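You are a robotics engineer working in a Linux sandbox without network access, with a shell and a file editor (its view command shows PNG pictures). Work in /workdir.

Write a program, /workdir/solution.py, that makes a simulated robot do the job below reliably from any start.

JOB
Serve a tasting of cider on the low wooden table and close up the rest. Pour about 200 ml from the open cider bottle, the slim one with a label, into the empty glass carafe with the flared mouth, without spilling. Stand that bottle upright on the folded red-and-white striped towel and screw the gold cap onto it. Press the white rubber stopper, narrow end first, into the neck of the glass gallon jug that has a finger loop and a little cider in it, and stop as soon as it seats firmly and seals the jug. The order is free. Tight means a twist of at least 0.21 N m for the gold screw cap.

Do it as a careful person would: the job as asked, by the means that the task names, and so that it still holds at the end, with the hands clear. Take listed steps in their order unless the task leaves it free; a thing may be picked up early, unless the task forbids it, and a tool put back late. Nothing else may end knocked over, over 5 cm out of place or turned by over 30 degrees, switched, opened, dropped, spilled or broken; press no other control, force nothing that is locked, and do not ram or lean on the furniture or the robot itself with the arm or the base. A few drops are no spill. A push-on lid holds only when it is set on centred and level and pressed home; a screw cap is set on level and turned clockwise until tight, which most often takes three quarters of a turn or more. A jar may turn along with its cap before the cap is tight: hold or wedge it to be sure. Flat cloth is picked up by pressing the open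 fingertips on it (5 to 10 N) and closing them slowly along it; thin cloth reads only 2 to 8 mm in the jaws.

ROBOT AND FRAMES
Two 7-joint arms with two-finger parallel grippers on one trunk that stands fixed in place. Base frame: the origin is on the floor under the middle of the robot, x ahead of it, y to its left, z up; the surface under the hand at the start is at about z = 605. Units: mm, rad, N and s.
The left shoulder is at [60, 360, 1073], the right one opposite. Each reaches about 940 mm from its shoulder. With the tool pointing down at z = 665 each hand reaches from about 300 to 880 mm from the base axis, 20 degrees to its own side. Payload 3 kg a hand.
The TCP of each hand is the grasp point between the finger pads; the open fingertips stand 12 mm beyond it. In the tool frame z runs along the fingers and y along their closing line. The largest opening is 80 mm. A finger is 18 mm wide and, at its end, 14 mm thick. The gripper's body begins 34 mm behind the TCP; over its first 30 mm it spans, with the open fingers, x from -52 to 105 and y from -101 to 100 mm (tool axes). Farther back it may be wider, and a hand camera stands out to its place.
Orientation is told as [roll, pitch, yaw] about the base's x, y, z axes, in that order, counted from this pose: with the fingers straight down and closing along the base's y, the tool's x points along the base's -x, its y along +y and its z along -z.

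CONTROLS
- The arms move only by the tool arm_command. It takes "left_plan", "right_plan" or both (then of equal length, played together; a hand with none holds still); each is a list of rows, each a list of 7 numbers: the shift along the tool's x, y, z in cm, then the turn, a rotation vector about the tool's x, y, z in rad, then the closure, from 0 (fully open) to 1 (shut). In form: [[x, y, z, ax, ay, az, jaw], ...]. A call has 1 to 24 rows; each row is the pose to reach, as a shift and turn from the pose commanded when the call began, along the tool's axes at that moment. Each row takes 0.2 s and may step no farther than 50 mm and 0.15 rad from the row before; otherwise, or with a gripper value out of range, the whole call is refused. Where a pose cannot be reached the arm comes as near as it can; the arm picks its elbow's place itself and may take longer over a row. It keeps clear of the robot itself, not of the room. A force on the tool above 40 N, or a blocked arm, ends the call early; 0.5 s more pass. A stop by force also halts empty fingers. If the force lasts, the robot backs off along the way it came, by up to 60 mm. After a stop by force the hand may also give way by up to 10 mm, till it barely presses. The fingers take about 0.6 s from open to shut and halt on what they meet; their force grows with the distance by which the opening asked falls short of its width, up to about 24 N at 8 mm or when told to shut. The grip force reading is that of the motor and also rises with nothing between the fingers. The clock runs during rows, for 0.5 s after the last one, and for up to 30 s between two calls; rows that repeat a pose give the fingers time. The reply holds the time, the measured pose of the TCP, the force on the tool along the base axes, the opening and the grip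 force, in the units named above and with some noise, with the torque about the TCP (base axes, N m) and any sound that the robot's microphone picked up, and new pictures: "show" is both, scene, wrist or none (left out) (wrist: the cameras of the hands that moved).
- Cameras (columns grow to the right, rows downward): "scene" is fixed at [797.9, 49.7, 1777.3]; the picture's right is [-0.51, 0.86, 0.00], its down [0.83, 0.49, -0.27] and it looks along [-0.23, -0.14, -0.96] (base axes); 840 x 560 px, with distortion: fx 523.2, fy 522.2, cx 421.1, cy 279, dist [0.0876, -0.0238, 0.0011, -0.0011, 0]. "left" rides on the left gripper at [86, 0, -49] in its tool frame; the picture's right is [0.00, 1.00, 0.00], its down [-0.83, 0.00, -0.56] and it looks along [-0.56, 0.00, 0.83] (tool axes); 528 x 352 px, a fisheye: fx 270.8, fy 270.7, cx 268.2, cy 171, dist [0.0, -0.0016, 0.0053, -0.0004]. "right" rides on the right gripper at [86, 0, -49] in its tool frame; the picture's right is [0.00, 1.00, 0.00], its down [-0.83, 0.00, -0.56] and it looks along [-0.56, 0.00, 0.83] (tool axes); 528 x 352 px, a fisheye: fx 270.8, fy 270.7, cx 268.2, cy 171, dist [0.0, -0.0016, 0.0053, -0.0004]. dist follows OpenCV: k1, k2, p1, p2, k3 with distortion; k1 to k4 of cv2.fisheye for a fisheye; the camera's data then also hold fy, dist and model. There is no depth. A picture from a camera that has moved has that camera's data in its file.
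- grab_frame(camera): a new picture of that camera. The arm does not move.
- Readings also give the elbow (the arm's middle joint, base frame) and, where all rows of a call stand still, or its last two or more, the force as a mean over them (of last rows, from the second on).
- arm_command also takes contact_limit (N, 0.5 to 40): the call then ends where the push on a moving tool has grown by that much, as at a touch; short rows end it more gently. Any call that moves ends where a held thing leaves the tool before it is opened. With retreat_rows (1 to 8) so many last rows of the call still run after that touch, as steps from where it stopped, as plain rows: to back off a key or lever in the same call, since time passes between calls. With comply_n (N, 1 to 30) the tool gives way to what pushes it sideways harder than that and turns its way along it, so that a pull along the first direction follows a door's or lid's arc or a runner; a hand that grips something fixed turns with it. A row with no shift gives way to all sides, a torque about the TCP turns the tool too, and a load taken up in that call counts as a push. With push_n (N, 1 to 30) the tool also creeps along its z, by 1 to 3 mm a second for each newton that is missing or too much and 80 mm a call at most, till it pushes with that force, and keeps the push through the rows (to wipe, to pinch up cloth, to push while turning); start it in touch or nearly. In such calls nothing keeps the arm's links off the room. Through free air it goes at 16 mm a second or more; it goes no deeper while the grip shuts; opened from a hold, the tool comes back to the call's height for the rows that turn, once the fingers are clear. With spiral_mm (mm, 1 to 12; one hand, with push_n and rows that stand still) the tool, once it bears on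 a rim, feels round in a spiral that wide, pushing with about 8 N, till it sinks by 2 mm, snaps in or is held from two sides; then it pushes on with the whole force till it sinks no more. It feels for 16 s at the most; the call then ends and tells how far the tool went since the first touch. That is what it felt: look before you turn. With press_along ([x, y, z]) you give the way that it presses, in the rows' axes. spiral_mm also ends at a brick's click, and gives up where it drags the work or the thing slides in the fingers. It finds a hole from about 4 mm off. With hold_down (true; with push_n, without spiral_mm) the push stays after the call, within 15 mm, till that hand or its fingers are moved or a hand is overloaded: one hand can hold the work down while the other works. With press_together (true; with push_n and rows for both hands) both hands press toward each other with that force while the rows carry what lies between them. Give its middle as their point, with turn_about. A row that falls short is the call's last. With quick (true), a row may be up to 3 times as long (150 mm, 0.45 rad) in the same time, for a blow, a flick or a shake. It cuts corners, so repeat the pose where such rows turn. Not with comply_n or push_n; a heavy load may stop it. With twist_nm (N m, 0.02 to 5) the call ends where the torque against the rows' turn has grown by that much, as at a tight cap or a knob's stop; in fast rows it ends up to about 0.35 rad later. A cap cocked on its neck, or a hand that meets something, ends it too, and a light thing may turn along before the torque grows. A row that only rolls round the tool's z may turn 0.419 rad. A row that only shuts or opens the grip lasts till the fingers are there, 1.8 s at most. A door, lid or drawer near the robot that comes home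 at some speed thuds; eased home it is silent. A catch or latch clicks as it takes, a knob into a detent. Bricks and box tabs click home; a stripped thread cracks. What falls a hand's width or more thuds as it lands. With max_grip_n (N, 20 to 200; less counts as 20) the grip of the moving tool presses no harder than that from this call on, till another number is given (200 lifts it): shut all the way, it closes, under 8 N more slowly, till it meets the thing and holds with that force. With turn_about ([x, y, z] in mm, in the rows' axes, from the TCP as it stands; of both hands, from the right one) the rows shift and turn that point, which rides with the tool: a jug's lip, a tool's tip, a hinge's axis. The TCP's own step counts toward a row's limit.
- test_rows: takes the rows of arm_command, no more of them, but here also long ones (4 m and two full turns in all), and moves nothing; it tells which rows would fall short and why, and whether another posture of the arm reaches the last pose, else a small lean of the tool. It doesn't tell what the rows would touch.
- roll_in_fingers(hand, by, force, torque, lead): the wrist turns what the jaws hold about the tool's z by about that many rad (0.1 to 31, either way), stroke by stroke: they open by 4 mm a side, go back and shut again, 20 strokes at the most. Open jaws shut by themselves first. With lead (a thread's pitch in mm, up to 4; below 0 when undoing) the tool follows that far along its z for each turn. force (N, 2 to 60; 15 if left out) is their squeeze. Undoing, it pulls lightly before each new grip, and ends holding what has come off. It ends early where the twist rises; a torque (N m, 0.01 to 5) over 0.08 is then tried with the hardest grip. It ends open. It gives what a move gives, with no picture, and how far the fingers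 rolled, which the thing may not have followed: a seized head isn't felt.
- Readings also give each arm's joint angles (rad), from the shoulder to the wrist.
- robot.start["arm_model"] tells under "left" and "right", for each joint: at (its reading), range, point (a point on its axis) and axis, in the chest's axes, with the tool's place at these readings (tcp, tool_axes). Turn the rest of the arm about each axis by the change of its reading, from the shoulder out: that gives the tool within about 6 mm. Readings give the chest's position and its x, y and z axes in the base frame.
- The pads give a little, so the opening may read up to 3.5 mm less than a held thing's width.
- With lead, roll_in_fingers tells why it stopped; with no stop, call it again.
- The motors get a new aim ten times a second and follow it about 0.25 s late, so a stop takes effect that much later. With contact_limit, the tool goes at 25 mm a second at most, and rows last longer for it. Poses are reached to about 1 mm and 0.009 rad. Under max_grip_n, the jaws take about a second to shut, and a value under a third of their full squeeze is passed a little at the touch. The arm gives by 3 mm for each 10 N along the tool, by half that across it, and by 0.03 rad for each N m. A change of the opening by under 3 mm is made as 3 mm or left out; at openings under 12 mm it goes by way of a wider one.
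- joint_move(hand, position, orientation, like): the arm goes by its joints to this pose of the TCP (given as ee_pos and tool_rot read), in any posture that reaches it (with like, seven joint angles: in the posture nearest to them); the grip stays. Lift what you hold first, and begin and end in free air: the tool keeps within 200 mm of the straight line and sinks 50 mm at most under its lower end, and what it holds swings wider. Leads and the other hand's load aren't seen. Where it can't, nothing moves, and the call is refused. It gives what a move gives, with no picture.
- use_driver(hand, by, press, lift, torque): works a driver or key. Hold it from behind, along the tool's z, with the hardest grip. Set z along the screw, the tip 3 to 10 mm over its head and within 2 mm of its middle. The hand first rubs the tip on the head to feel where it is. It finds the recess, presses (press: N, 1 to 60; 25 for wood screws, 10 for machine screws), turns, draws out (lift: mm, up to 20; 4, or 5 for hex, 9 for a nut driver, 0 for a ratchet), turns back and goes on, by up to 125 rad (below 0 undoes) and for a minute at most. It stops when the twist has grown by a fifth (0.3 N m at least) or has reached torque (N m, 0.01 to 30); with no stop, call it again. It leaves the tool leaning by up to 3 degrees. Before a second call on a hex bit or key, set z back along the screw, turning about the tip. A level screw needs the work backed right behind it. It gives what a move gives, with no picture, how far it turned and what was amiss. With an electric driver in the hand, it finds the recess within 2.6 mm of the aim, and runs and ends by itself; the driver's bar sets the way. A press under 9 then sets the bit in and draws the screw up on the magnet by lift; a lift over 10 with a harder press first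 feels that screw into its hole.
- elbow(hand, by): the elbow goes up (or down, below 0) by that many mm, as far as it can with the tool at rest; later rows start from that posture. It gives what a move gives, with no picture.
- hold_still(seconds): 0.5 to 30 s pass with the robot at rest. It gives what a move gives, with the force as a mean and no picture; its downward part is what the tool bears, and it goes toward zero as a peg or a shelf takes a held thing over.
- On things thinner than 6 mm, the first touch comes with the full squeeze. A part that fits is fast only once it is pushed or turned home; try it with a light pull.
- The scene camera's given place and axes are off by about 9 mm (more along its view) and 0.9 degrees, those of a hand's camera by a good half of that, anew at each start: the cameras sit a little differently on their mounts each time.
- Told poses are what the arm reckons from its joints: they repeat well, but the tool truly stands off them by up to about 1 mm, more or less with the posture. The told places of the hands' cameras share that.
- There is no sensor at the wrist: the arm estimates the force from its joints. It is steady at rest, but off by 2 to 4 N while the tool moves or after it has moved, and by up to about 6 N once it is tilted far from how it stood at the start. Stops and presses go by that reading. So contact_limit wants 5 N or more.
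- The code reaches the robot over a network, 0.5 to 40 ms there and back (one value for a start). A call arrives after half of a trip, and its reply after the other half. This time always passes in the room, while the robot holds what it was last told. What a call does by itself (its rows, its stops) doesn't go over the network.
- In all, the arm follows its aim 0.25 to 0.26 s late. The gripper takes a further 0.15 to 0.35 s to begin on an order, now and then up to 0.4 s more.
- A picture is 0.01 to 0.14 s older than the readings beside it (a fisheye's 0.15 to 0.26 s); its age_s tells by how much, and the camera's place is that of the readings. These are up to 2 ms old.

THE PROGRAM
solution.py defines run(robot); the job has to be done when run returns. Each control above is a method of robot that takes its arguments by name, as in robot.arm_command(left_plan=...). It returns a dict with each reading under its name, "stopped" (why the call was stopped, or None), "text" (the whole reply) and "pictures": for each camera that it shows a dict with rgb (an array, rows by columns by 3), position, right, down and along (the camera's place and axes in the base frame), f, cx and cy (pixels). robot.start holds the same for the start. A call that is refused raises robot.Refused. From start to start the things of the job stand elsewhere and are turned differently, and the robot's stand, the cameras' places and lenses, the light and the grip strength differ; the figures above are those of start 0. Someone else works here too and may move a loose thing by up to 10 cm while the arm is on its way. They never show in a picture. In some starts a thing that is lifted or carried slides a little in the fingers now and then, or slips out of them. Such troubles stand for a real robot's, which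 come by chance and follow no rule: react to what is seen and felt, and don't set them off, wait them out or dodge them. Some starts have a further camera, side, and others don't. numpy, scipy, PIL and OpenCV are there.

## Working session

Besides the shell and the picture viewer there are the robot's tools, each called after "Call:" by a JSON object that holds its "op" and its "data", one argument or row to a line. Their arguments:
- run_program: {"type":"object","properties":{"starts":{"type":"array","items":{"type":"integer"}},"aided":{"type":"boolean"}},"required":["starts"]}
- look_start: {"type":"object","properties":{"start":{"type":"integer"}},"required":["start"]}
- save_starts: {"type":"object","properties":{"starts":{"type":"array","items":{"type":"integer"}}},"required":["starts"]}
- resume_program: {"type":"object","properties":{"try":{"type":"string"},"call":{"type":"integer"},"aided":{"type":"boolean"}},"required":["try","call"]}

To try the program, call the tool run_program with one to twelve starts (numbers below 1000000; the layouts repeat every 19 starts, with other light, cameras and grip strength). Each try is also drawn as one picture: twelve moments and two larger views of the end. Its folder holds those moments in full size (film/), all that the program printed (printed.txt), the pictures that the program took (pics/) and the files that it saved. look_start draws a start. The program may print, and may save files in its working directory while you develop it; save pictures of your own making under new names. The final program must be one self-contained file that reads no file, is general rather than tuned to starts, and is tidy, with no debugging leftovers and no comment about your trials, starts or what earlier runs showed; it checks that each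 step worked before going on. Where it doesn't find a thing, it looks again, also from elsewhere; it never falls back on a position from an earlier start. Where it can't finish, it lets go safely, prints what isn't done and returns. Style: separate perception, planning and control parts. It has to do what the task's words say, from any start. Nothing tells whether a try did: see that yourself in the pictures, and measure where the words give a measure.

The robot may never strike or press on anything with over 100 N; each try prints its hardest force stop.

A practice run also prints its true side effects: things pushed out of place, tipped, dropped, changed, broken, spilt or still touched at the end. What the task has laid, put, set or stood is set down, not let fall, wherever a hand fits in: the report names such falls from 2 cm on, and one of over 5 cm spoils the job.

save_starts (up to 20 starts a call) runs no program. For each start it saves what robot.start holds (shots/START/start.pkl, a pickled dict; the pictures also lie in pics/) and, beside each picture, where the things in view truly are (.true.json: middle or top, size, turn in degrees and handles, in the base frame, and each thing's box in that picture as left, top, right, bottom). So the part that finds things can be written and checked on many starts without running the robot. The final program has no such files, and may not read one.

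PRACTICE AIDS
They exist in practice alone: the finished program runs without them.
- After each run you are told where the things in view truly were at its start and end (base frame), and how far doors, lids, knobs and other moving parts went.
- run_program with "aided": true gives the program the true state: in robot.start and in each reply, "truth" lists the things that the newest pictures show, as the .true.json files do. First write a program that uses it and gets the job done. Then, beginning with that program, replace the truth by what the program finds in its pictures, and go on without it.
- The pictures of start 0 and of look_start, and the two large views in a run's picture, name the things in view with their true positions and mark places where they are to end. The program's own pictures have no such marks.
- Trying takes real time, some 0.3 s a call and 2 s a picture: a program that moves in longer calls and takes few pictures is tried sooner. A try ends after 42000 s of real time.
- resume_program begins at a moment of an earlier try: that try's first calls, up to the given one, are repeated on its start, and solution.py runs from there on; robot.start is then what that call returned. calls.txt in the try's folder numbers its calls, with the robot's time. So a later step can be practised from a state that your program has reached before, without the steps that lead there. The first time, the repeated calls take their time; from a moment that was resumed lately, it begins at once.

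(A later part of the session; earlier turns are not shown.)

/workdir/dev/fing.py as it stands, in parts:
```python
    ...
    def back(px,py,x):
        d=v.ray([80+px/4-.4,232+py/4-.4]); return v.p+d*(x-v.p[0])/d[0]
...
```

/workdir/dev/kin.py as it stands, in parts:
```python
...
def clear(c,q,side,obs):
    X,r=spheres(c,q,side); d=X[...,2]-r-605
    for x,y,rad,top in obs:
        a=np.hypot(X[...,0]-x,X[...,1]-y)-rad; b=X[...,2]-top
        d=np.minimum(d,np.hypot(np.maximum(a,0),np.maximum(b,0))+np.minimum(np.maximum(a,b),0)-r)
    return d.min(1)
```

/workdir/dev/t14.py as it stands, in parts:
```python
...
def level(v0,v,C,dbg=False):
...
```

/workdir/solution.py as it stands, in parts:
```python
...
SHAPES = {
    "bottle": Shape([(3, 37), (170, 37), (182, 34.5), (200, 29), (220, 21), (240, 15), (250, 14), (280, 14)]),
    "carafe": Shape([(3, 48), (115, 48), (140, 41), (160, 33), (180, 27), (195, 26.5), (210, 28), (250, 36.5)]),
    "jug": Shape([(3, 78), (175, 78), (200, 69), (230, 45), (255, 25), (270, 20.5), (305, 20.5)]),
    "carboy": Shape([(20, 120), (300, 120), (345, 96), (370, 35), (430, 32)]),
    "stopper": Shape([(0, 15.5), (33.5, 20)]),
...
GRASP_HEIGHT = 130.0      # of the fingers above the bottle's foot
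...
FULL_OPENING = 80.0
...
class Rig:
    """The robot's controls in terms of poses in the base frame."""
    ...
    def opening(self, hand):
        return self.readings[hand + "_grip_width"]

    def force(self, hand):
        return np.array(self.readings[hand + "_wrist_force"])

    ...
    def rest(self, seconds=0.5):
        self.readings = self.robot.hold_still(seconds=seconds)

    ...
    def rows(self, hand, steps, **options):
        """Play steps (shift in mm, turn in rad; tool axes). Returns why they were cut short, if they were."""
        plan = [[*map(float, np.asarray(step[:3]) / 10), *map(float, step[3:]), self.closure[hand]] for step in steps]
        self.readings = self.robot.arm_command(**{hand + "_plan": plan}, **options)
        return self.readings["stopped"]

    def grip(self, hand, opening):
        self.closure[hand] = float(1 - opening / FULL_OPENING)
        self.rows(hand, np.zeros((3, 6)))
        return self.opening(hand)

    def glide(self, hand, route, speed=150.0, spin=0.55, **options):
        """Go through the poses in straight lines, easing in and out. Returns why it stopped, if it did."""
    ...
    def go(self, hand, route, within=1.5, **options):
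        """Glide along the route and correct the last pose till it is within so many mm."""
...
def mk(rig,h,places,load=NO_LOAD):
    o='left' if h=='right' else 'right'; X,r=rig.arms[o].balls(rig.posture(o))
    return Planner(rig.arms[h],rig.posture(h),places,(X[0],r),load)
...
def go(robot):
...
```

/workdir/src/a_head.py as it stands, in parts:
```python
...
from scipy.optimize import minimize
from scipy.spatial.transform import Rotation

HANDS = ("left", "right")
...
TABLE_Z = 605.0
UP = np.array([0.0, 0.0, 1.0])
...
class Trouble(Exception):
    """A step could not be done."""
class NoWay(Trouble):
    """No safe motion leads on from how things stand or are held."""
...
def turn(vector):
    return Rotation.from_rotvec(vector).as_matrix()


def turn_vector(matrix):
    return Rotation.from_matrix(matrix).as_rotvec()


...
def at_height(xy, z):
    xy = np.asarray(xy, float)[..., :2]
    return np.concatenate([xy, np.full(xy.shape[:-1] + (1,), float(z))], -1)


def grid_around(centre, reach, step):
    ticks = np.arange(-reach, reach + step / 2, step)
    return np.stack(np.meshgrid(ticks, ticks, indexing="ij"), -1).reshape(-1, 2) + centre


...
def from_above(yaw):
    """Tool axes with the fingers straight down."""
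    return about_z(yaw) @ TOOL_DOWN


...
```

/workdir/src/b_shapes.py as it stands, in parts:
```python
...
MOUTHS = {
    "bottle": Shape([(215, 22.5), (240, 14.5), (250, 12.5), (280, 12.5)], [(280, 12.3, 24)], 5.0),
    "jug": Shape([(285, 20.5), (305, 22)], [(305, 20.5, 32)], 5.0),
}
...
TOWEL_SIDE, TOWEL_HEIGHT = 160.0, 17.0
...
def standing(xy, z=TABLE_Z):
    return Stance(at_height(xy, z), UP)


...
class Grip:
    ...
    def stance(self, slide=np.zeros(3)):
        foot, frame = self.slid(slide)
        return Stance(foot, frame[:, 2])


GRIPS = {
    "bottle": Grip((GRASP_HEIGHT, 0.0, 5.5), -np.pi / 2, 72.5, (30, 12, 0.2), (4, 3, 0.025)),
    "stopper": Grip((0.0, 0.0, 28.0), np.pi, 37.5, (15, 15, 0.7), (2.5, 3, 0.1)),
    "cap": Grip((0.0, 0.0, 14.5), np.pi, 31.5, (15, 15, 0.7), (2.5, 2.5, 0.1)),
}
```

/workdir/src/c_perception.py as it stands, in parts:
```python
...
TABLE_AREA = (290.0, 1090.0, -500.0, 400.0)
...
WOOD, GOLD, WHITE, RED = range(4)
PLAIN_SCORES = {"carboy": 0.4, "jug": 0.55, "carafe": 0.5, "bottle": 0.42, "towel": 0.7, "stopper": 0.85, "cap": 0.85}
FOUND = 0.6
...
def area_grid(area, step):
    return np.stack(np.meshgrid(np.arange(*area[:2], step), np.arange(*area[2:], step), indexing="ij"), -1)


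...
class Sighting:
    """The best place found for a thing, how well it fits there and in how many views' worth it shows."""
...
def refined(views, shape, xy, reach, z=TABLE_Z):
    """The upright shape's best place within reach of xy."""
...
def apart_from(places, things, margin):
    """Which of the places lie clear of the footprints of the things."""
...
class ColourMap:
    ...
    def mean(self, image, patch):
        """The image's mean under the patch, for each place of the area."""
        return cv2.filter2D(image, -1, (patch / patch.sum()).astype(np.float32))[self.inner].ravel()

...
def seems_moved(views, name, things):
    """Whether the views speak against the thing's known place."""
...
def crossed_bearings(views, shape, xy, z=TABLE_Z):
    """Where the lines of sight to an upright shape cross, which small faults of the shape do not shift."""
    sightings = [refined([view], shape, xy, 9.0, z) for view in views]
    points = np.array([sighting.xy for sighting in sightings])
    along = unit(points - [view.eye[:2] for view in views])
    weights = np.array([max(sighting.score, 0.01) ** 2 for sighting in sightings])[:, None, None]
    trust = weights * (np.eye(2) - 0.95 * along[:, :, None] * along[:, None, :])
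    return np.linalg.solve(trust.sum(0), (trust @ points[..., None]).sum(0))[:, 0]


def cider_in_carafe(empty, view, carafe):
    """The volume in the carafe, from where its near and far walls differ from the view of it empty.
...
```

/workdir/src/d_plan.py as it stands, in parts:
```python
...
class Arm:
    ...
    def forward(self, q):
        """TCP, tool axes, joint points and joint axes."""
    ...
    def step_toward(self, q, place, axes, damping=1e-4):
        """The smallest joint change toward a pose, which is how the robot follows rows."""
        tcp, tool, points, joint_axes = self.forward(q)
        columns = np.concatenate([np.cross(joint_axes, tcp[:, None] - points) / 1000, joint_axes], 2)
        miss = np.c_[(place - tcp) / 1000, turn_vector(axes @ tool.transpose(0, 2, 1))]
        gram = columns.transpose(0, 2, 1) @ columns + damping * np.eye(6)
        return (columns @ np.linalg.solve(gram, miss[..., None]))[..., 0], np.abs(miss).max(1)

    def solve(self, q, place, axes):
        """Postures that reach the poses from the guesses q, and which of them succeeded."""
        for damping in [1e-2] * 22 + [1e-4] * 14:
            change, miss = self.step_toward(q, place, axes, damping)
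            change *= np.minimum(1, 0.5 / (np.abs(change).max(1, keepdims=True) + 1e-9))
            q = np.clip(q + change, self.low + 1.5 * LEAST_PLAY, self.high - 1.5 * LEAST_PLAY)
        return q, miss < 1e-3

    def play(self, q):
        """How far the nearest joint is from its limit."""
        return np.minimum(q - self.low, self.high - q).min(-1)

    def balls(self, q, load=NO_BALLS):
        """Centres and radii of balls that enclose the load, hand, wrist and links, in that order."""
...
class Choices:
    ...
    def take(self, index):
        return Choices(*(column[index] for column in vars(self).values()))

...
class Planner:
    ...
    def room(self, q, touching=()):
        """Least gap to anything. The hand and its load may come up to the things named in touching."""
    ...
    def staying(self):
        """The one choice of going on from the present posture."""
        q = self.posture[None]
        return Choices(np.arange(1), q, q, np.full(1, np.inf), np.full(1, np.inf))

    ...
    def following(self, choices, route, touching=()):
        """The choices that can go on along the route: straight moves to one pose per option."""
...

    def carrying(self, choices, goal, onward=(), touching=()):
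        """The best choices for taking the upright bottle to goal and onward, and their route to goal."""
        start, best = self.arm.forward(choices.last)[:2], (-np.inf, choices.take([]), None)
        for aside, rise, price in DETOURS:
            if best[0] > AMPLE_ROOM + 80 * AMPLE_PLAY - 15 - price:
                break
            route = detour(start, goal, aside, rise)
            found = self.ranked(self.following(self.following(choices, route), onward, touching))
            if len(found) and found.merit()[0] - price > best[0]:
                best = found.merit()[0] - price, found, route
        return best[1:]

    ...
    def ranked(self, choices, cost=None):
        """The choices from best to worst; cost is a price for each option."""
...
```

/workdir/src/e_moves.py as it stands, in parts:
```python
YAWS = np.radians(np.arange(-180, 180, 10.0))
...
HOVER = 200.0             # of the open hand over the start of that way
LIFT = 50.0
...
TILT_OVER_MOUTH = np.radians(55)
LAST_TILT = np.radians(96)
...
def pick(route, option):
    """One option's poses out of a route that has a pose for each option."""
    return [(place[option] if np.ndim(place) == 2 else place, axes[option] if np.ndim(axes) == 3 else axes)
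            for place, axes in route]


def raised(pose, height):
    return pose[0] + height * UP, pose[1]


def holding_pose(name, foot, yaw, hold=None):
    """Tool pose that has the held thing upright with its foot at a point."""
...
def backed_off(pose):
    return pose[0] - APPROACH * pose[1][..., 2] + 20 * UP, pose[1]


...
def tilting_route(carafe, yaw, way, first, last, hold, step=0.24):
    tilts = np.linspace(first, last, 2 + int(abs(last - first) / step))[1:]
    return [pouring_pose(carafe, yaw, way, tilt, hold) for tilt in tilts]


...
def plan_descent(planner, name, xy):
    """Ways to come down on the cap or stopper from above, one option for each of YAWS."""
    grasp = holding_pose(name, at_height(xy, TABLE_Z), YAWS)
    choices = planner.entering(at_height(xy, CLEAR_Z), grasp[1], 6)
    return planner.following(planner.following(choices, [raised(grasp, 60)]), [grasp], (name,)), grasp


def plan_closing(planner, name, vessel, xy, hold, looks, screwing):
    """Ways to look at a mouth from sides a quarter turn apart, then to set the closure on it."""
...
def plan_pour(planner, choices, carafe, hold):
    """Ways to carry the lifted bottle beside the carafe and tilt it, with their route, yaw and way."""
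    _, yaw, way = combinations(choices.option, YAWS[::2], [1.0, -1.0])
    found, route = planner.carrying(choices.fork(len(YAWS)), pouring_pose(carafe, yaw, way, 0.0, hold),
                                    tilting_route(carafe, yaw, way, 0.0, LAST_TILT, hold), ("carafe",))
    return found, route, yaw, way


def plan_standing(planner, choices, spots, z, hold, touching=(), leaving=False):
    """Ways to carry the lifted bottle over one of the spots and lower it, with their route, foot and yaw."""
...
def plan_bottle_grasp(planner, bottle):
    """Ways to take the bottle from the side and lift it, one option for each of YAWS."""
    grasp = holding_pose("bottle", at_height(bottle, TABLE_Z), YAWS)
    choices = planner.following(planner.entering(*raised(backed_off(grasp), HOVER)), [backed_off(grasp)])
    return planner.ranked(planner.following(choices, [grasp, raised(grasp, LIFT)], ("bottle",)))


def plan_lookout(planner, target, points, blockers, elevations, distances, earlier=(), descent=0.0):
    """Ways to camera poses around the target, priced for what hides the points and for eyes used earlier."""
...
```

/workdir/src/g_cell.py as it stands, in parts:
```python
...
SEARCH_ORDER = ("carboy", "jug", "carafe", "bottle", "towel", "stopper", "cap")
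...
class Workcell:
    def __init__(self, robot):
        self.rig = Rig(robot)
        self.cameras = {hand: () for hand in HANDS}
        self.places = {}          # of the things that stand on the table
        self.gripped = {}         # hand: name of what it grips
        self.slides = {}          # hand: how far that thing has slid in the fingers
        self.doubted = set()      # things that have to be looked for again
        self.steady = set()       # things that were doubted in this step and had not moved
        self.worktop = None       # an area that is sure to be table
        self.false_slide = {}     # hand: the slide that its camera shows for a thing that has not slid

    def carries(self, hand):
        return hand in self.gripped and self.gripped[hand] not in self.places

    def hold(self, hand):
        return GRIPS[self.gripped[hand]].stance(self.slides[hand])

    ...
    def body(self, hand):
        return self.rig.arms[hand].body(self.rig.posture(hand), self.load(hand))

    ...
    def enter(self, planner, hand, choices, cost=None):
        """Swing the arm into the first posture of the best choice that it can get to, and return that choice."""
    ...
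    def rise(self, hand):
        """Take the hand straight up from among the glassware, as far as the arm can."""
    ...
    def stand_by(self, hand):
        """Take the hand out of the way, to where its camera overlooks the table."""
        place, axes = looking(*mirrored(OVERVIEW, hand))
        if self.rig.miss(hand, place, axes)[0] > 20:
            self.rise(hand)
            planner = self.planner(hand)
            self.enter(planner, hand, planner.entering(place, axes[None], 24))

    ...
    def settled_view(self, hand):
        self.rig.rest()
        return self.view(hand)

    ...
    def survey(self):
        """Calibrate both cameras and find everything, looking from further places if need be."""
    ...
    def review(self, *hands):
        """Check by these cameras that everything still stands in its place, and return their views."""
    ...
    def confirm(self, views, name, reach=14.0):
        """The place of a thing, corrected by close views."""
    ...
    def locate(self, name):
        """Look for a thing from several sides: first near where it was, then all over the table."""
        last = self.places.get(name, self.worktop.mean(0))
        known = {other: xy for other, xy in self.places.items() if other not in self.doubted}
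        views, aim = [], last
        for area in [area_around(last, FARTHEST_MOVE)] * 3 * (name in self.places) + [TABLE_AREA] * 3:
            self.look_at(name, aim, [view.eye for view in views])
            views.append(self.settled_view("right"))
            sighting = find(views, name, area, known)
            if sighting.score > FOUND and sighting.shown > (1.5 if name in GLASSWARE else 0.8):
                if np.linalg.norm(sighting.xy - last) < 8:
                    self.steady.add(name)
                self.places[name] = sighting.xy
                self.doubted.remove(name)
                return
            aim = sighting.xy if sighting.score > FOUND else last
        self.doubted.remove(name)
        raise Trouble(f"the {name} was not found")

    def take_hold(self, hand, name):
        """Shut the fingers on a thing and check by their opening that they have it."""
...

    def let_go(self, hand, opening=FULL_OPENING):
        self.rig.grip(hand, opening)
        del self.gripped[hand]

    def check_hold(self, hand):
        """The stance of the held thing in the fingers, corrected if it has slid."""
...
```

View /workdir/dev/m.png

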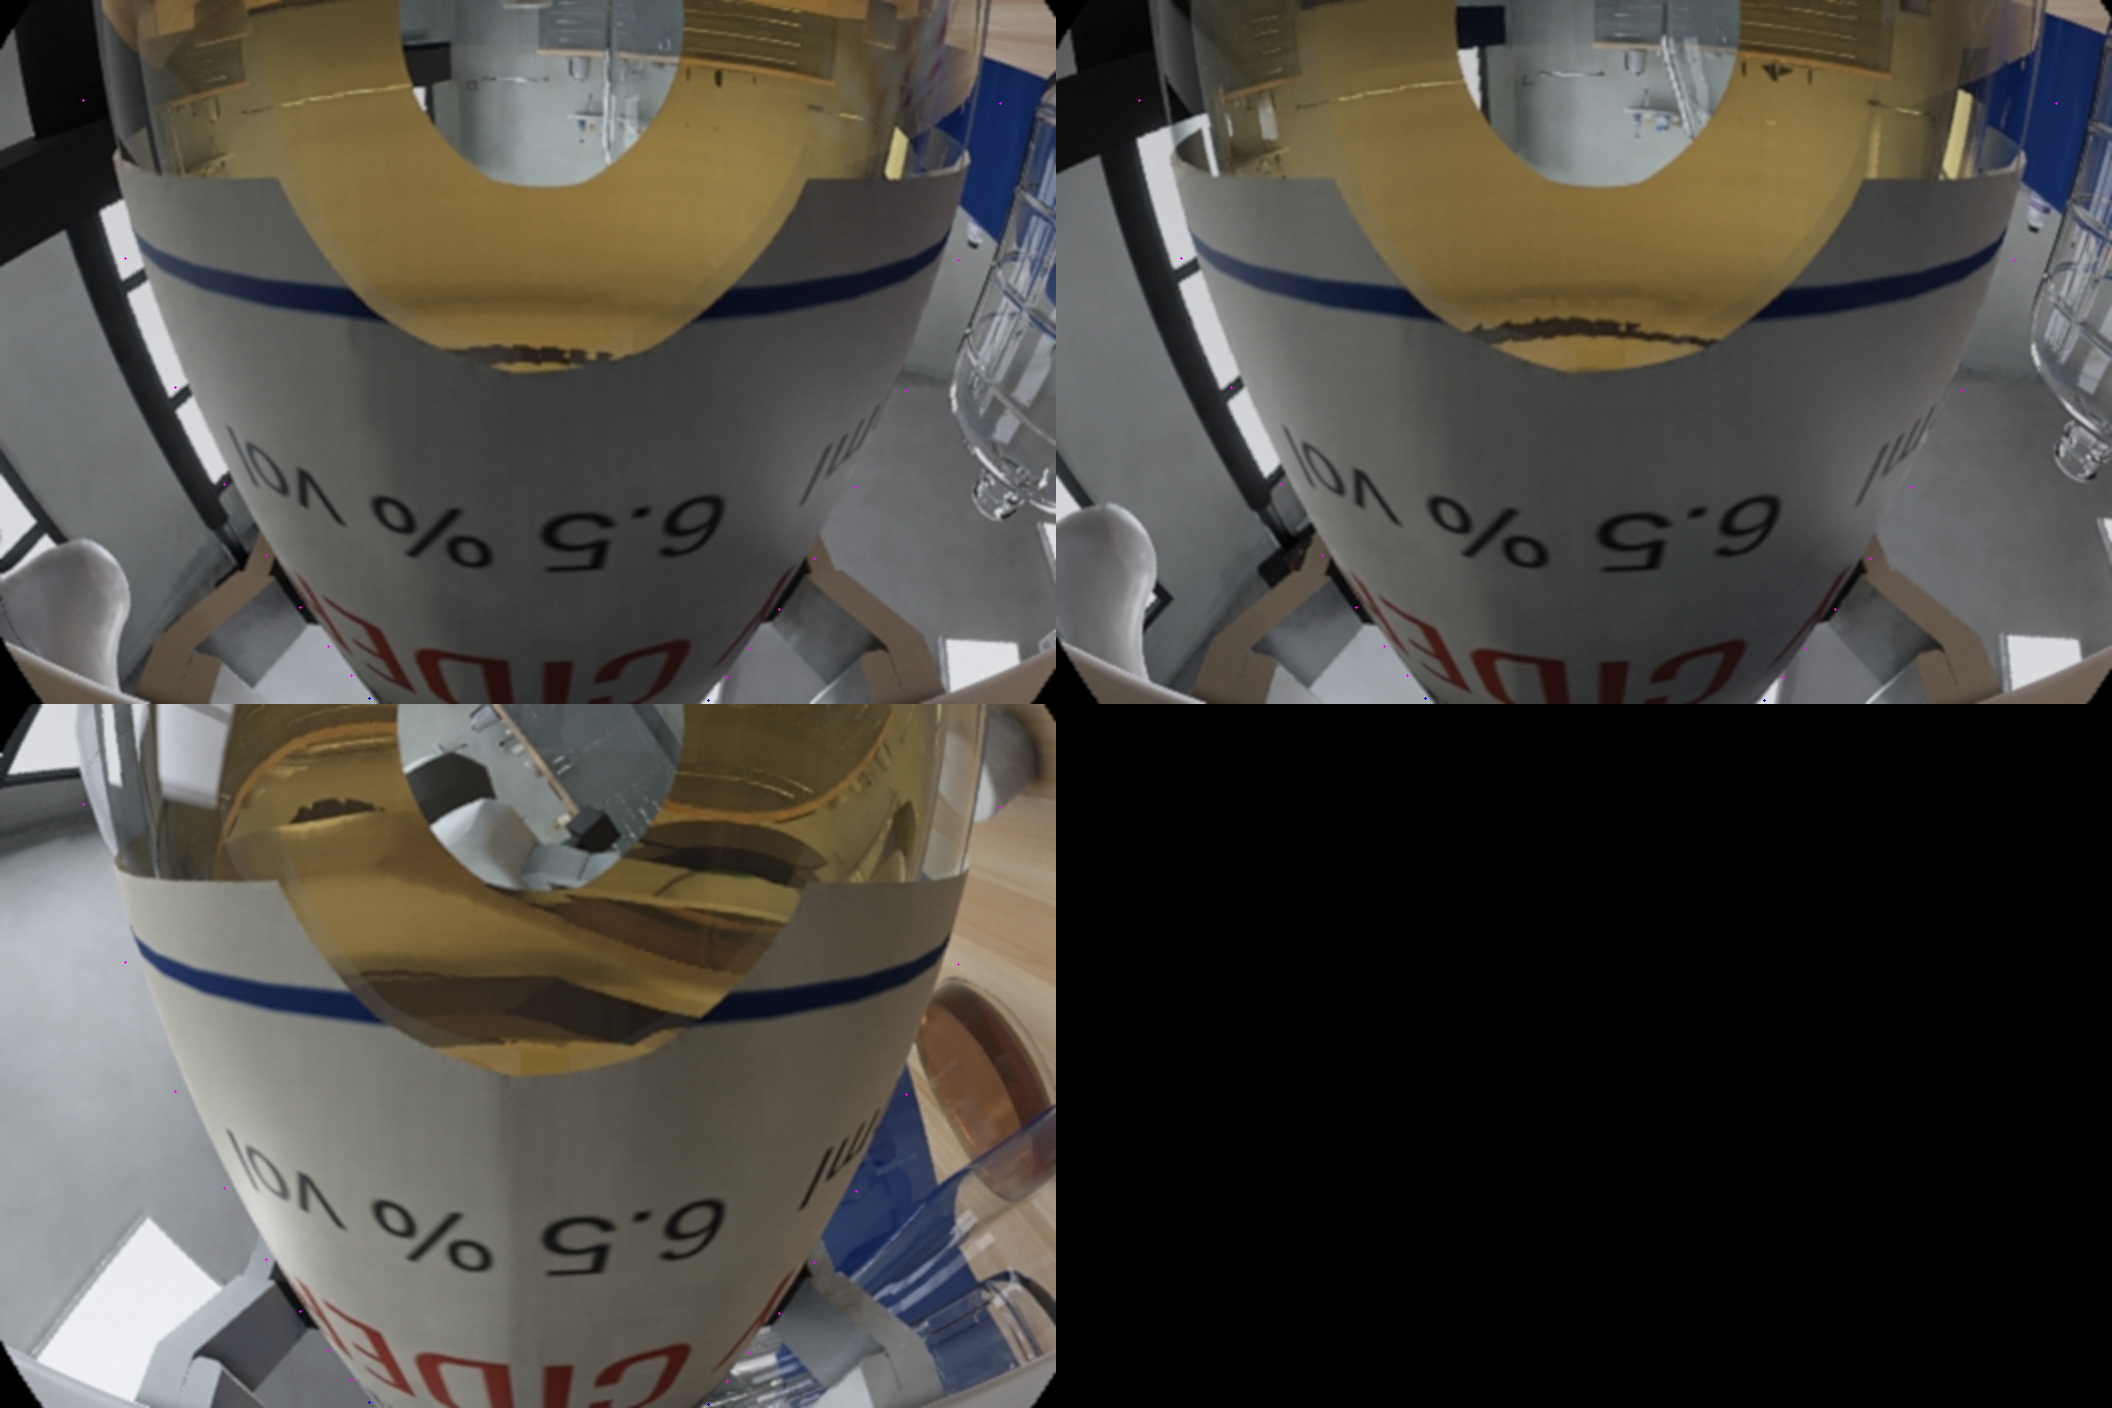

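```bash
cd /workdir && cat > src/h_job.py <<'EOF'
# ----------------------------------------------------------------------------------------------
# The steps of the job
# ----------------------------------------------------------------------------------------------

ATTEMPTS = 5
SERVING, LEAST_SERVING = 200.0, 184.0
FIRST_TILT = np.radians(73)
DRY_TILT = np.radians(68)
TIGHT = 0.3               # N m, with a margin over what is asked
FIRMEST_PRESS = 32.0
FINGERTIPS = 12.0         # beyond the TCP
CARRY = dict(speed=110.0, spin=0.45)


def yaw_of(axes):
    """The yaw of a tool that points down or lies level."""
    return np.arctan2(-axes[0, 1], axes[1, 1])


def take_closure(cell, name):
    """Pick the cap or the stopper off the table with the right hand, unless it has it already."""
    rig = cell.rig
    if cell.gripped.get("right") == name:
        return
    cell.rise("right")
    planner = cell.planner("right")
    yaw = YAWS[cell.enter(planner, "right", plan_descent(planner, name, cell.place(name)))]
    cell.review(*cell.free_hands())
    for height in (200, 70):
        rig.go("right", [raised(holding_pose(name, at_height(cell.places[name], TABLE_Z), yaw), height)], within=4)
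        views = cell.review("right")
        cell.places[name] = refined(views, SHAPES[name], cell.confirm(views, name), 10.0).xy
    grasp = holding_pose(name, at_height(cell.places[name], TABLE_Z), yaw)
    rig.go("right", [raised(grasp, 35)], within=0.8)
    if rig.glide("right", [grasp], speed=25, contact_limit=7):
        cell.doubted.add(name)
        raise Trouble(f"the fingers met something on their way down to the {name}")
    cell.take_hold("right", name)
    cell.lift("right")
    cell.rise("right")


def set_on_mouth(cell, name, vessel, looks):
    """Find the vessel's mouth and lower the held closure till it is some way into or over it."""
    rig, xy = cell.rig, cell.place(vessel)
    cell.rise("right")
    planner = cell.planner("right")
    choices, above = plan_closing(planner, name, vessel, xy, cell.check_hold("right"), looks, name == "cap")
    option, views = cell.enter(planner, "right", choices), []
    for pose in pick(above, option):
        rig.go("right", [pose], within=4, spin=0.7)
        views += cell.review("right")
    mouth = crossed_bearings(views, MOUTHS[vessel], xy)
    if mouth.score < FOUND:
        cell.doubted.add(vessel)
        raise Trouble(f"the mouth of the {vessel} was not found")
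    rim, hold = at_height(mouth.xy, TABLE_Z + SHAPES[vessel].height), cell.check_hold("right")

    def depth():
        place, axes = rig.pose("right")
        return rim[2] - (place + axes @ hold.foot)[2]

    rig.go("right", [holding_pose(name, rim + 7 * UP, YAWS[option], hold)], within=0.6)
    rig.glide("right", [holding_pose(name, rim - 18 * UP, YAWS[option], hold)], speed=7, contact_limit=6)
    if depth() < 5:
        rig.rows("right", np.zeros((5, 6)), push_n=8, spiral_mm=5)
    hold = cell.check_hold("right")
    if depth() < 5:
        raise Trouble(f"the {name} did not find the mouth of the {vessel}")


def stopper_jug(cell):
    rig = cell.rig
    if not cell.stopper_in_neck:
        for hand in set(HANDS) - set(cell.gripped) - {"right"}:
            cell.stand_by(hand)
        take_closure(cell, "stopper")
        rig.sounds = ""
        set_on_mouth(cell, "stopper", "jug", 3)
        cell.let_go("right")
    place, axes = rig.pose("right")
    top = at_height(place, TABLE_Z + SHAPES["jug"].height + 22 + FINGERTIPS), from_above(yaw_of(axes))
    if "snap" not in rig.sounds:
        rig.go("right", [raised(top, 15)])
        rig.grip("right", 0.0)
        rig.glide("right", [raised(top, -10)], speed=7, contact_limit=5)
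        for _ in range(40):
            if "snap" in rig.sounds or rig.force("right")[2] > FIRMEST_PRESS:
                break
            rig.rows("right", [[0, 0, 1, 0, 0, 0]])
    cell.rise("right")
    rig.grip("right", FULL_OPENING)


def take_bottle(cell, onward):
    """Grip the bottle with the left hand in a way from which onward, a planning function, finds a sequel."""
    rig = cell.rig
    if "left" in cell.gripped:
        return
    cell.stand_by("right")
    cell.rise("left")
    planner, carrier = cell.planner("left"), cell.planner("left", lifting="bottle")
    grasps = plan_bottle_grasp(planner, cell.place("bottle"))
    for first in range(0, min(len(grasps), 48), 8):
        choices = onward(carrier, grasps.take(slice(first, first + 8)))
        if len(choices):
            break
    else:
        raise NoWay("there is no way to take the bottle")
    cell.enter(planner, "left", choices)
    yaw = yaw_of(rig.pose("left")[1])

    def grasp():
        return holding_pose("bottle", at_height(cell.places["bottle"], TABLE_Z), yaw)

    for height in (HOVER, 70, 0):
        rig.go("left", [raised(backed_off(grasp()), height)], within=3, speed=100)
        cell.confirm(cell.review(*HANDS), "bottle", 8.0)
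    rig.go("left", [backed_off(grasp())], within=0.8)
    if rig.glide("left", [grasp()], speed=25, contact_limit=7):
        rig.glide("left", [backed_off(grasp())], speed=60)
        cell.doubted.add("bottle")
        raise Trouble("the fingers met something on their way to the bottle")
    cell.take_hold("left", "bottle")


def after_lifting(cell):
    """A planner for carrying the gripped bottle, and the one choice that starts with it off the table."""
    planner = cell.planner("left", lifting="bottle")
    lift = [] if cell.carries("left") else [raised(cell.rig.pose("left"), LIFT)]
    choices = planner.following(planner.staying(), lift, tuple(cell.places))
    if not len(choices):
        raise NoWay("the bottle cannot be lifted")
    return planner, choices


class Pour:
    """One pour: the left hand tilts the bottle while the right camera watches the carafe fill."""

    def __init__(self, cell):
        self.cell, self.rig = cell, cell.rig
        self.tilt, self.volume = 0.0, 0.0
        planner, lifted = after_lifting(cell)
        self.carafe = cell.place("carafe")
        choices, route, yaws, ways = plan_pour(planner, lifted, self.carafe, cell.hold("left"))
        if not len(choices):
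            raise NoWay("there is no way to tilt the bottle over the carafe")
        option = choices.option[0]
        self.yaw, self.way, self.carry = yaws[option], ways[option], pick(route, option)
        self.postures = planner.trace(lifted, self.carry + self.route_to(LAST_TILT))

    def route_to(self, tilt):
        return tilting_route(self.carafe, self.yaw, self.way, self.tilt, tilt, self.cell.hold("left"))

    def tilt_to(self, tilt, spin=0.3):
        route, self.tilt = self.route_to(tilt), tilt
        if self.rig.glide("left", route, speed=90, spin=spin):
            raise Trouble("the tilting bottle met something")

    def post_watcher(self):
        """Bring the right camera low beside the carafe, clear of all that the left arm will pass."""
        cell, arm, load = self.cell, self.rig.arms["left"], self.cell.hold("left").balls(SHAPES["bottle"])
        planner = cell.planner("right", other_balls=arm.body(self.postures, load))
        points = np.vstack([at_height(grid_around(self.carafe, 35, 35), TABLE_Z + z) for z in (10, 45)])
        others = [standing(xy).balls(SHAPES[name]) for name, xy in cell.places.items() if name not in ("carafe", "bottle", "towel")]
        blockers = np.vstack([arm.body(self.postures[-3:], load), *others])
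        choices, cost, poses = plan_lookout(planner, at_height(self.carafe, TABLE_Z + 85), points, blockers,
                                            (0.24, 0.34), (330, 390, 280), descent=200)
        self.rig.go("right", pick([poses], cell.enter(planner, "right", choices, cost)), within=10)

    def check_aim(self):
        self.carafe = self.cell.confirm(self.cell.review("right"), "carafe", 8.0)
        self.cell.check_hold("left")

    def bring_lip_over_mouth(self):
        self.post_watcher()
        self.check_aim()
        self.cell.lift("left")
        self.rig.go("left", self.carry, within=10, **CARRY)
        self.check_aim()
        self.tilt_to(TILT_OVER_MOUTH)
        self.check_aim()

    def measure(self, empty):
        view = self.cell.view("right")
        if seems_moved([view], "carafe", self.cell.places):
            self.cell.doubted.add("carafe")
            raise Trouble("the carafe did not stay in place")
        return cider_in_carafe(empty, view, self.carafe)

    def fill(self, empty, tilt):
        """Tilt on from there in small steps, holding the flow gentle, and tilt back just in time."""
        times, volumes = [], []
        while tilt < LAST_TILT:
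            self.tilt_to(tilt)
            times.append(self.rig.readings["clock"])
            volumes.append(self.measure(empty))
            self.volume, flow = trend(times[-7:], volumes[-7:])
            if self.volume + 1.1 * flow + 3 >= SERVING:
                break
            tilt += next_tilt_step(self.volume, flow)
        self.tilt_to(DRY_TILT, spin=0.4)
        self.rig.rest(1.0)
        self.volume = self.measure(empty)
        return tilt

    def run(self):
        try:
            self.bring_lip_over_mouth()
            self.tilt_to(DRY_TILT)
            empty = self.cell.settled_view("right")
            tilt = self.fill(empty, FIRST_TILT)
            for _ in range(2):
                if self.volume < LEAST_SERVING and tilt < LAST_TILT:
                    tilt = self.fill(empty, tilt - np.radians(1.5))
        finally:
            self.cell.served = self.volume
            if self.tilt:
                self.tilt_to(0.0, spin=0.4)


def trend(times, volumes):
    """The present volume and flow, from the last few noisy measurements."""
    if len(times) < 3:
        return np.mean(volumes), 0.0
    flow, volume = np.polyfit(np.subtract(times, times[-1]), volumes, 1)
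    return volume, max(flow, 0.0)


def next_tilt_step(volume, flow):
    """Tilt briskly till cider shows, then make up for what flows out and ease off toward the end."""
    if volume < 12:
        return np.radians(0.9)
    wanted = np.clip((SERVING - volume) / 4.5, 7.0, 16.0)
    return np.radians(np.clip(flow / 56 + 0.02 * (wanted - flow), -0.5, 0.6))


def serve(cell):
    if cell.served < 15:
        carafe = cell.place("carafe")
        take_bottle(cell, lambda planner, choices: plan_pour(planner, choices, carafe, GRIPS["bottle"].stance())[0])
        cell.stand_by("right")
        Pour(cell).run()
    if abs(cell.served - SERVING) > 0.15 * SERVING:
        raise Trouble(f"the carafe holds about {cell.served:.0f} ml")


def lower_bottle(cell, foot, yaw):
    """Lower the carried bottle from over the point till it stands."""
    rig = cell.rig
    down = holding_pose("bottle", foot, yaw, cell.check_hold("left"))
    rig.go("left", [raised(down, 22)], within=4, speed=60)
    if not rig.glide("left", [raised(down, -22)], speed=12, contact_limit=6):
        raise Trouble("the bottle found nothing to stand on")
    cell.check_hold("left")
    cell.places["bottle"] = foot[:2]


def leave_bottle(cell):
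    """Let go of the standing bottle and draw the hand back."""
    cell.let_go("left")
    cell.rig.go("left", [backed_off(cell.rig.pose("left"))], within=10, speed=60)
    cell.rise("left")


def free_spots(cell):
    """Places on the table where the bottle can stand well clear of the other things."""
    spots = area_grid(TABLE_AREA, 45.0).reshape(-1, 2)
    others = {name: xy for name, xy in cell.places.items() if name != "bottle"}
    spots = spots[(Delaunay(cell.worktop).find_simplex(spots) >= 0) & apart_from(spots, others, 85)]
    return spots[np.argsort(np.linalg.norm(spots - HANDY_SPOT, axis=1))[:14]]


HANDY_SPOT = np.array([540.0, 90.0])


def stand_for_capping(cell):
    """Stand the bottle, still gripped, where the right hand can get at both its mouth and the cap."""
    rig, spots = cell.rig, free_spots(cell)
    take_bottle(cell, lambda planner, choices: plan_standing(planner, choices.take(slice(0, 3)), spots, TABLE_Z,
                                                             GRIPS["bottle"].stance())[0])
    cell.stand_by("right")
    cell.review("right")
    planner, lifted = after_lifting(cell)
    choices, route, feet, yaws = plan_standing(planner, lifted, spots, TABLE_Z, cell.hold("left"))
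    choices = planner.ranked(choices, np.linalg.norm(feet[:, :2] - HANDY_SPOT, axis=1) / 10)
    for option, posture in list(zip(choices.option, choices.last))[:24:2]:
        helper = cell.planner("right", other_balls=rig.arms["left"].body(posture))
        helper.places = [entry for entry in helper.places if entry[0] != "bottle"] + [("bottle", feet[option])]
        if "cap" in cell.places and not len(plan_descent(helper, "cap", cell.places["cap"])):
            continue
        if len(plan_closing(helper, "cap", "bottle", feet[option], None, 2, True)[0]):
            break
    else:
        raise NoWay("there is no place to cap the bottle")
    cell.lift("left")
    rig.go("left", pick(route, option), within=10, **CARRY)
    lower_bottle(cell, feet[option], yaws[option])
    cell.regrip_bottle()


def cap_bottle(cell):
    rig = cell.rig
    if not cell.ready_for_capping:
        stand_for_capping(cell)
        cell.ready_for_capping = True
    take_closure(cell, "cap")
    set_on_mouth(cell, "cap", "bottle", 2)
    for _ in range(3):
        stopped = rig.call("roll_in_fingers", hand="right", by=7.0, force=20, torque=TIGHT, lead=3)
        if stopped:
            break
    cell.let_go("right")
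    cell.rise("right")
    if "torque" not in (stopped or ""):
        raise Trouble("the cap did not come tight")


def stand_on_towel(cell):
    rig, top = cell.rig, TABLE_Z + TOWEL_HEIGHT

    def plan(planner, choices):
        return plan_standing(planner, choices, [cell.place("towel")], top, GRIPS["bottle"].stance(), ("towel",), True)

    take_bottle(cell, lambda planner, choices: plan(planner, choices)[0])
    cell.stand_by("right")
    cell.review("right")
    choices, route, feet, yaws = plan(*after_lifting(cell))
    if not len(choices):
        raise NoWay("there is no way to take the bottle to the towel")
    option = choices.option[0]
    cell.lift("left")
    rig.go("left", pick(route, option), within=10, **CARRY)
    cell.review("right")
    lower_bottle(cell, feet[option], yaws[option])
    leave_bottle(cell)


def empty_hands(cell):
    pass


def attempt(cell, step):
    """Run a step, starting it afresh after any trouble. Returns the last trouble if it never worked."""
    trouble = None
    cell.steady.clear()
    for _ in range(ATTEMPTS):
        try:
            cell.regroup()
            if isinstance(trouble, NoWay):
                empty_hands(cell)
            step(cell)
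            return None
        except Trouble as latest:
            trouble = latest
            print(f"Starting afresh: {trouble}.")
    return trouble


def run(robot):
    cell = Workcell(robot)
    cell.survey()
    cell.stopper_in_neck = cell.ready_for_capping = False
    cell.served = 0.0
    for step in (stopper_jug, serve, cap_bottle, stand_on_towel):
        trouble = attempt(cell, step)
        if trouble:
            print(f"Not done: {step.__name__}: {trouble}")
    for hand in HANDS:
        cell.stand_by(hand)
EOF
python3 - <<'EOF'
import re
s=open('/workdir/src/g_cell.py').read()
s=s.replace('''    def hold(self, hand):''','''    def free_hands(self):
        return [hand for hand in HANDS if hand not in self.gripped]

    def hold(self, hand):''')
s=s.replace('''    def let_go(self, hand''','''    def regrip_bottle(self):
        """Open the fingers, so that the bottle settles on its foot, and shut them again."""
        self.rig.grip("left", FULL_OPENING)
        self.take_hold("left", "bottle")
        self.slides["left"][0] = self.rig.pose("left")[0][2] - TABLE_Z - GRASP_HEIGHT

    def lift(self, hand):
        """Lift the gripped thing off the table, unless it is in the air already."""
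        if not self.carries(hand):
            self.taken_from[self.gripped[hand]] = self.places.pop(self.gripped[hand])
            self.rig.go(hand, [raised(self.rig.pose(hand), LIFT)], within=10, speed=70)

    def regroup(self):
        """Take stock after any trouble: see what the hands still hold and look for what is in doubt."""
        for hand in list(self.gripped):
            self.check_hold(hand)
        for name in [name for name in SEARCH_ORDER if name in self.doubted]:
            if "left" not in self.gripped:
                self.stand_by("left")
            self.locate(name)

    def let_go(self, hand''')
s=s.replace('''        self.doubted = set() ''','''        self.taken_from = {}      # the last places of the things that were lifted
        self.doubted = set() ''')
s=s.replace('''        last = self.places.get(name, self.worktop.mean(0))''','''        last = self.places.get(name, self.worktop.mean(0))''')
open('/workdir/src/g_cell.py','w').write(s)
s=open('/workdir/src/a_head.py').read()
s=s.replace('from scipy.spatial.transform','from scipy.spatial import Delaunay\nfrom scipy.spatial.transform')
open('/workdir/src/a_head.py','w').write(s)
s=open('/workdir/src/c_perception.py').read()
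s=s.replace('''    return np.linalg.solve(trust.sum(0), (trust @ points[..., None]).sum(0))[:, 0]
''','''    crossing = np.linalg.solve(trust.sum(0), (trust @ points[..., None]).sum(0))[:, 0]
    return Sighting(crossing, np.mean([sighting.score for sighting in sightings]) / PLAIN_SCORES["mouth"], len(views))
''').replace('"stopper": 0.85, "cap": 0.85}','"stopper": 0.85, "cap": 0.85,\n                "mouth": 0.25}')
open('/workdir/src/c_perception.py','w').write(s)
s=open('/workdir/src/d_plan.py').read()
s=s.replace('''    def carrying(self''','''    def trace(self, choice, route):
        """The postures that one choice passes along the route."""
        q = [choice.last]
        for place, axes in route:
            tcp, tool = (part[0] for part in self.arm.forward(q[-1])[:2])
            swing = turn_vector(tool.T @ axes)
            steps = 1 + int(max(np.linalg.norm(place - tcp) / 70, np.linalg.norm(swing) / 0.3))
            for share in np.arange(1, steps + 1) / steps:
                q.append(q[-1])
                for _ in range(3):
                    q[-1] = q[-1] + self.arm.step_toward(q[-1], tcp + (place - tcp) * share, tool @ turn(swing * share))[0]
        return np.vstack(q)

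    def carrying(self''')
open('/workdir/src/d_plan.py','w').write(s)
s=open('/workdir/src/e_moves.py').read()
s=s.replace('''[grasp], (name,)), grasp
''','''[grasp], (name,))
''')
s=s.replace('''    return planner.ranked(planner.following(choices, [grasp, raised(grasp, LIFT)], ("bottle",)))''','''    return planner.ranked(planner.following(choices, [grasp, raised(grasp, LIFT)], ("bottle",)))''')
open('/workdir/src/e_moves.py','w').write(s)
EOF
cat > dev/hook.py <<'EOF'


# ---- DEV HOOK ----
import pickle,time,sys,traceback
np.set_printoptions(precision=2,suppress=True,linewidth=220)
LOG=[]; TR={}; CTX={}
SHORT={'dry cider bottle':'bottle','folded tea towel':'towel','gallon jug with bung':'jug','gold screw cap':'cap','rubber bung':'stopper','receiving carboy':'carboy'}
def where(d=2):
    f=sys._getframe(d); out=[]
    while f and len(out)<5:
        n=f.f_code.co_name
        if n not in('call','rows','picture','<listcomp>','attempt','run','_run','<module>','w','wrapper') and f.f_globals is globals(): out.append(n)
        f=f.f_back
    return '<'.join(out)
def say(*a): print(f"[{CTX['rig'].readings['clock']:6.1f} #{CTX['n']}]",*a,flush=True)
def note_truth(rig,tr):
    for t in tr or []:
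        n=SHORT.get(t['name'],t['name']); c=np.array(t['centre']); cell=CTX.get('cell')
        held=[h for h,g in cell.gripped.items() if g==n] if cell else []
        if held:
            p,R=rig.pose(held[0]); k=('in',n); rel=R.T@(c-p)
            if k not in TR or np.linalg.norm(rel-TR[k])>2.2: say('TRUE hold',n,rel.round(1),'tilt',t['tilt'],'z',t['foot_top_z']); TR[k]=rel
            TR[n]=c
        else:
            TR.pop(('in',n),None)
            if n not in TR or np.linalg.norm(c-TR[n])>2.5: say('TRUE',n,TR.get(n),'->',c,'tilt',t['tilt'],t['foot_top_z'],'tcp',rig.pose('left')[0].round(),rig.pose('right')[0].round(),where(3)); TR[n]=c
_call=Rig.call
def call(self,control,**a):
    CTX['rig']=self; CTX['n']=CTX.get('n',0)+1
    r=_call(self,control,**a)
    if r or self.readings.get('heard'): say(control,where(),'STOP',(r or '')[:110],'HEARD',self.readings.get('heard'),self.pose('left')[0],self.pose('right')[0],{k:self.readings[k] for k in('fingers rolled','strokes') if k in self.readings})
    return r
Rig.call=call
def picture(self,camera):
    CTX['n']=CTX.get('n',0)+1
    rep=self.robot.grab_frame(camera=camera); cell=CTX['cell']
    LOG.append(('snap',dict(tag=where(),n=CTX['n'],cam=camera,pic=dict(rep['pictures'][camera]),truth=rep.get('truth'),state={k:v for k,v in self.readings.items() if k not in('pictures','truth','arm_model')},places=dict(cell.places),gripped=dict(cell.gripped),slides={k:v.copy() for k,v in cell.slides.items()},cal=cell.cameras[camera] if camera in HANDS else None)))
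    note_truth(self,rep.get('truth'))
    return rep['pictures'][camera]
Rig.picture=picture
_init=Workcell.__init__
def init(self,robot): _init(self,robot); CTX['cell']=self; CTX['rig']=self.rig; CTX['n']=0
Workcell.__init__=init
def traced(owner,name,show=lambda r,a:''):
    f=owner[name] if isinstance(owner,dict) else getattr(owner,name)
    def w(*a,**k):
        t=time.process_time()
        try: r=f(*a,**k)
        except Trouble as e: say('!!',name,e); raise
        s=show(r,a)
        if s is not None: say(name,s,f'cpu {time.process_time()-t:.1f}')
        return r
    if isinstance(owner,dict): w.__name__=name; owner[name]=w
    else: setattr(owner,name,w)
G=globals()
traced(Workcell,'survey',lambda r,a:{k:v.round(1).tolist() for k,v in a[0].places.items()})
traced(Workcell,'locate',lambda r,a:(a[1],a[0].places[a[1]]))
traced(Workcell,'confirm',lambda r,a:(a[2],r))
traced(Workcell,'take_hold',lambda r,a:(a[2],a[0].rig.opening(a[1]),a[0].rig.pose(a[1])[0]))
traced(G,'find_slide',lambda r,a:(a[1],r*[1,1,57.3]))
traced(G,'crossed_bearings',lambda r,a:r)
traced(G,'seems_moved',lambda r,a:a[1] if r else None)
for n in('take_closure','set_on_mouth','stopper_jug','take_bottle','serve','stand_for_capping','cap_bottle','stand_on_towel'): traced(G,n)
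for n in('plan_pour','plan_standing'): traced(G,n,lambda r,a:(len(r[0]),r[0].room[:1],r[0].play[:1]))
traced(G,'plan_lookout',lambda r,a:(len(r[0]),r[1][r[0].option].min() if len(r[0]) else None))
_run=run
def run(robot):
    try: _run(robot)
    except Exception: traceback.print_exc(file=sys.stdout)
    finally:
        pickle.dump(LOG,open('log.pkl','wb')); say('END')
EOF
cat > dev/dry.py <<'EOF'
DRY_TILT=np.radians(58)
def fill(self,empty,tilt):
    self.rig.rest(8); self.measure(empty); self.cell.check_hold('left'); self.rig.rest(8); self.measure(empty); self.volume=200.; return tilt
Pour.fill=fill
EOF
cat > mk.sh <<'EOF'
#!/bin/bash
# ./mk.sh            final;  ./mk.sh hook dry   with dev parts appended
cd /workdir
cat src/[a-z]_*.py > solution.py
for p in "$@"; do cat dev/$p.py >> solution.py; done
python3 -m py_compile solution.py && echo built
EOF
./mk.sh hook dry
```

```text
built
```

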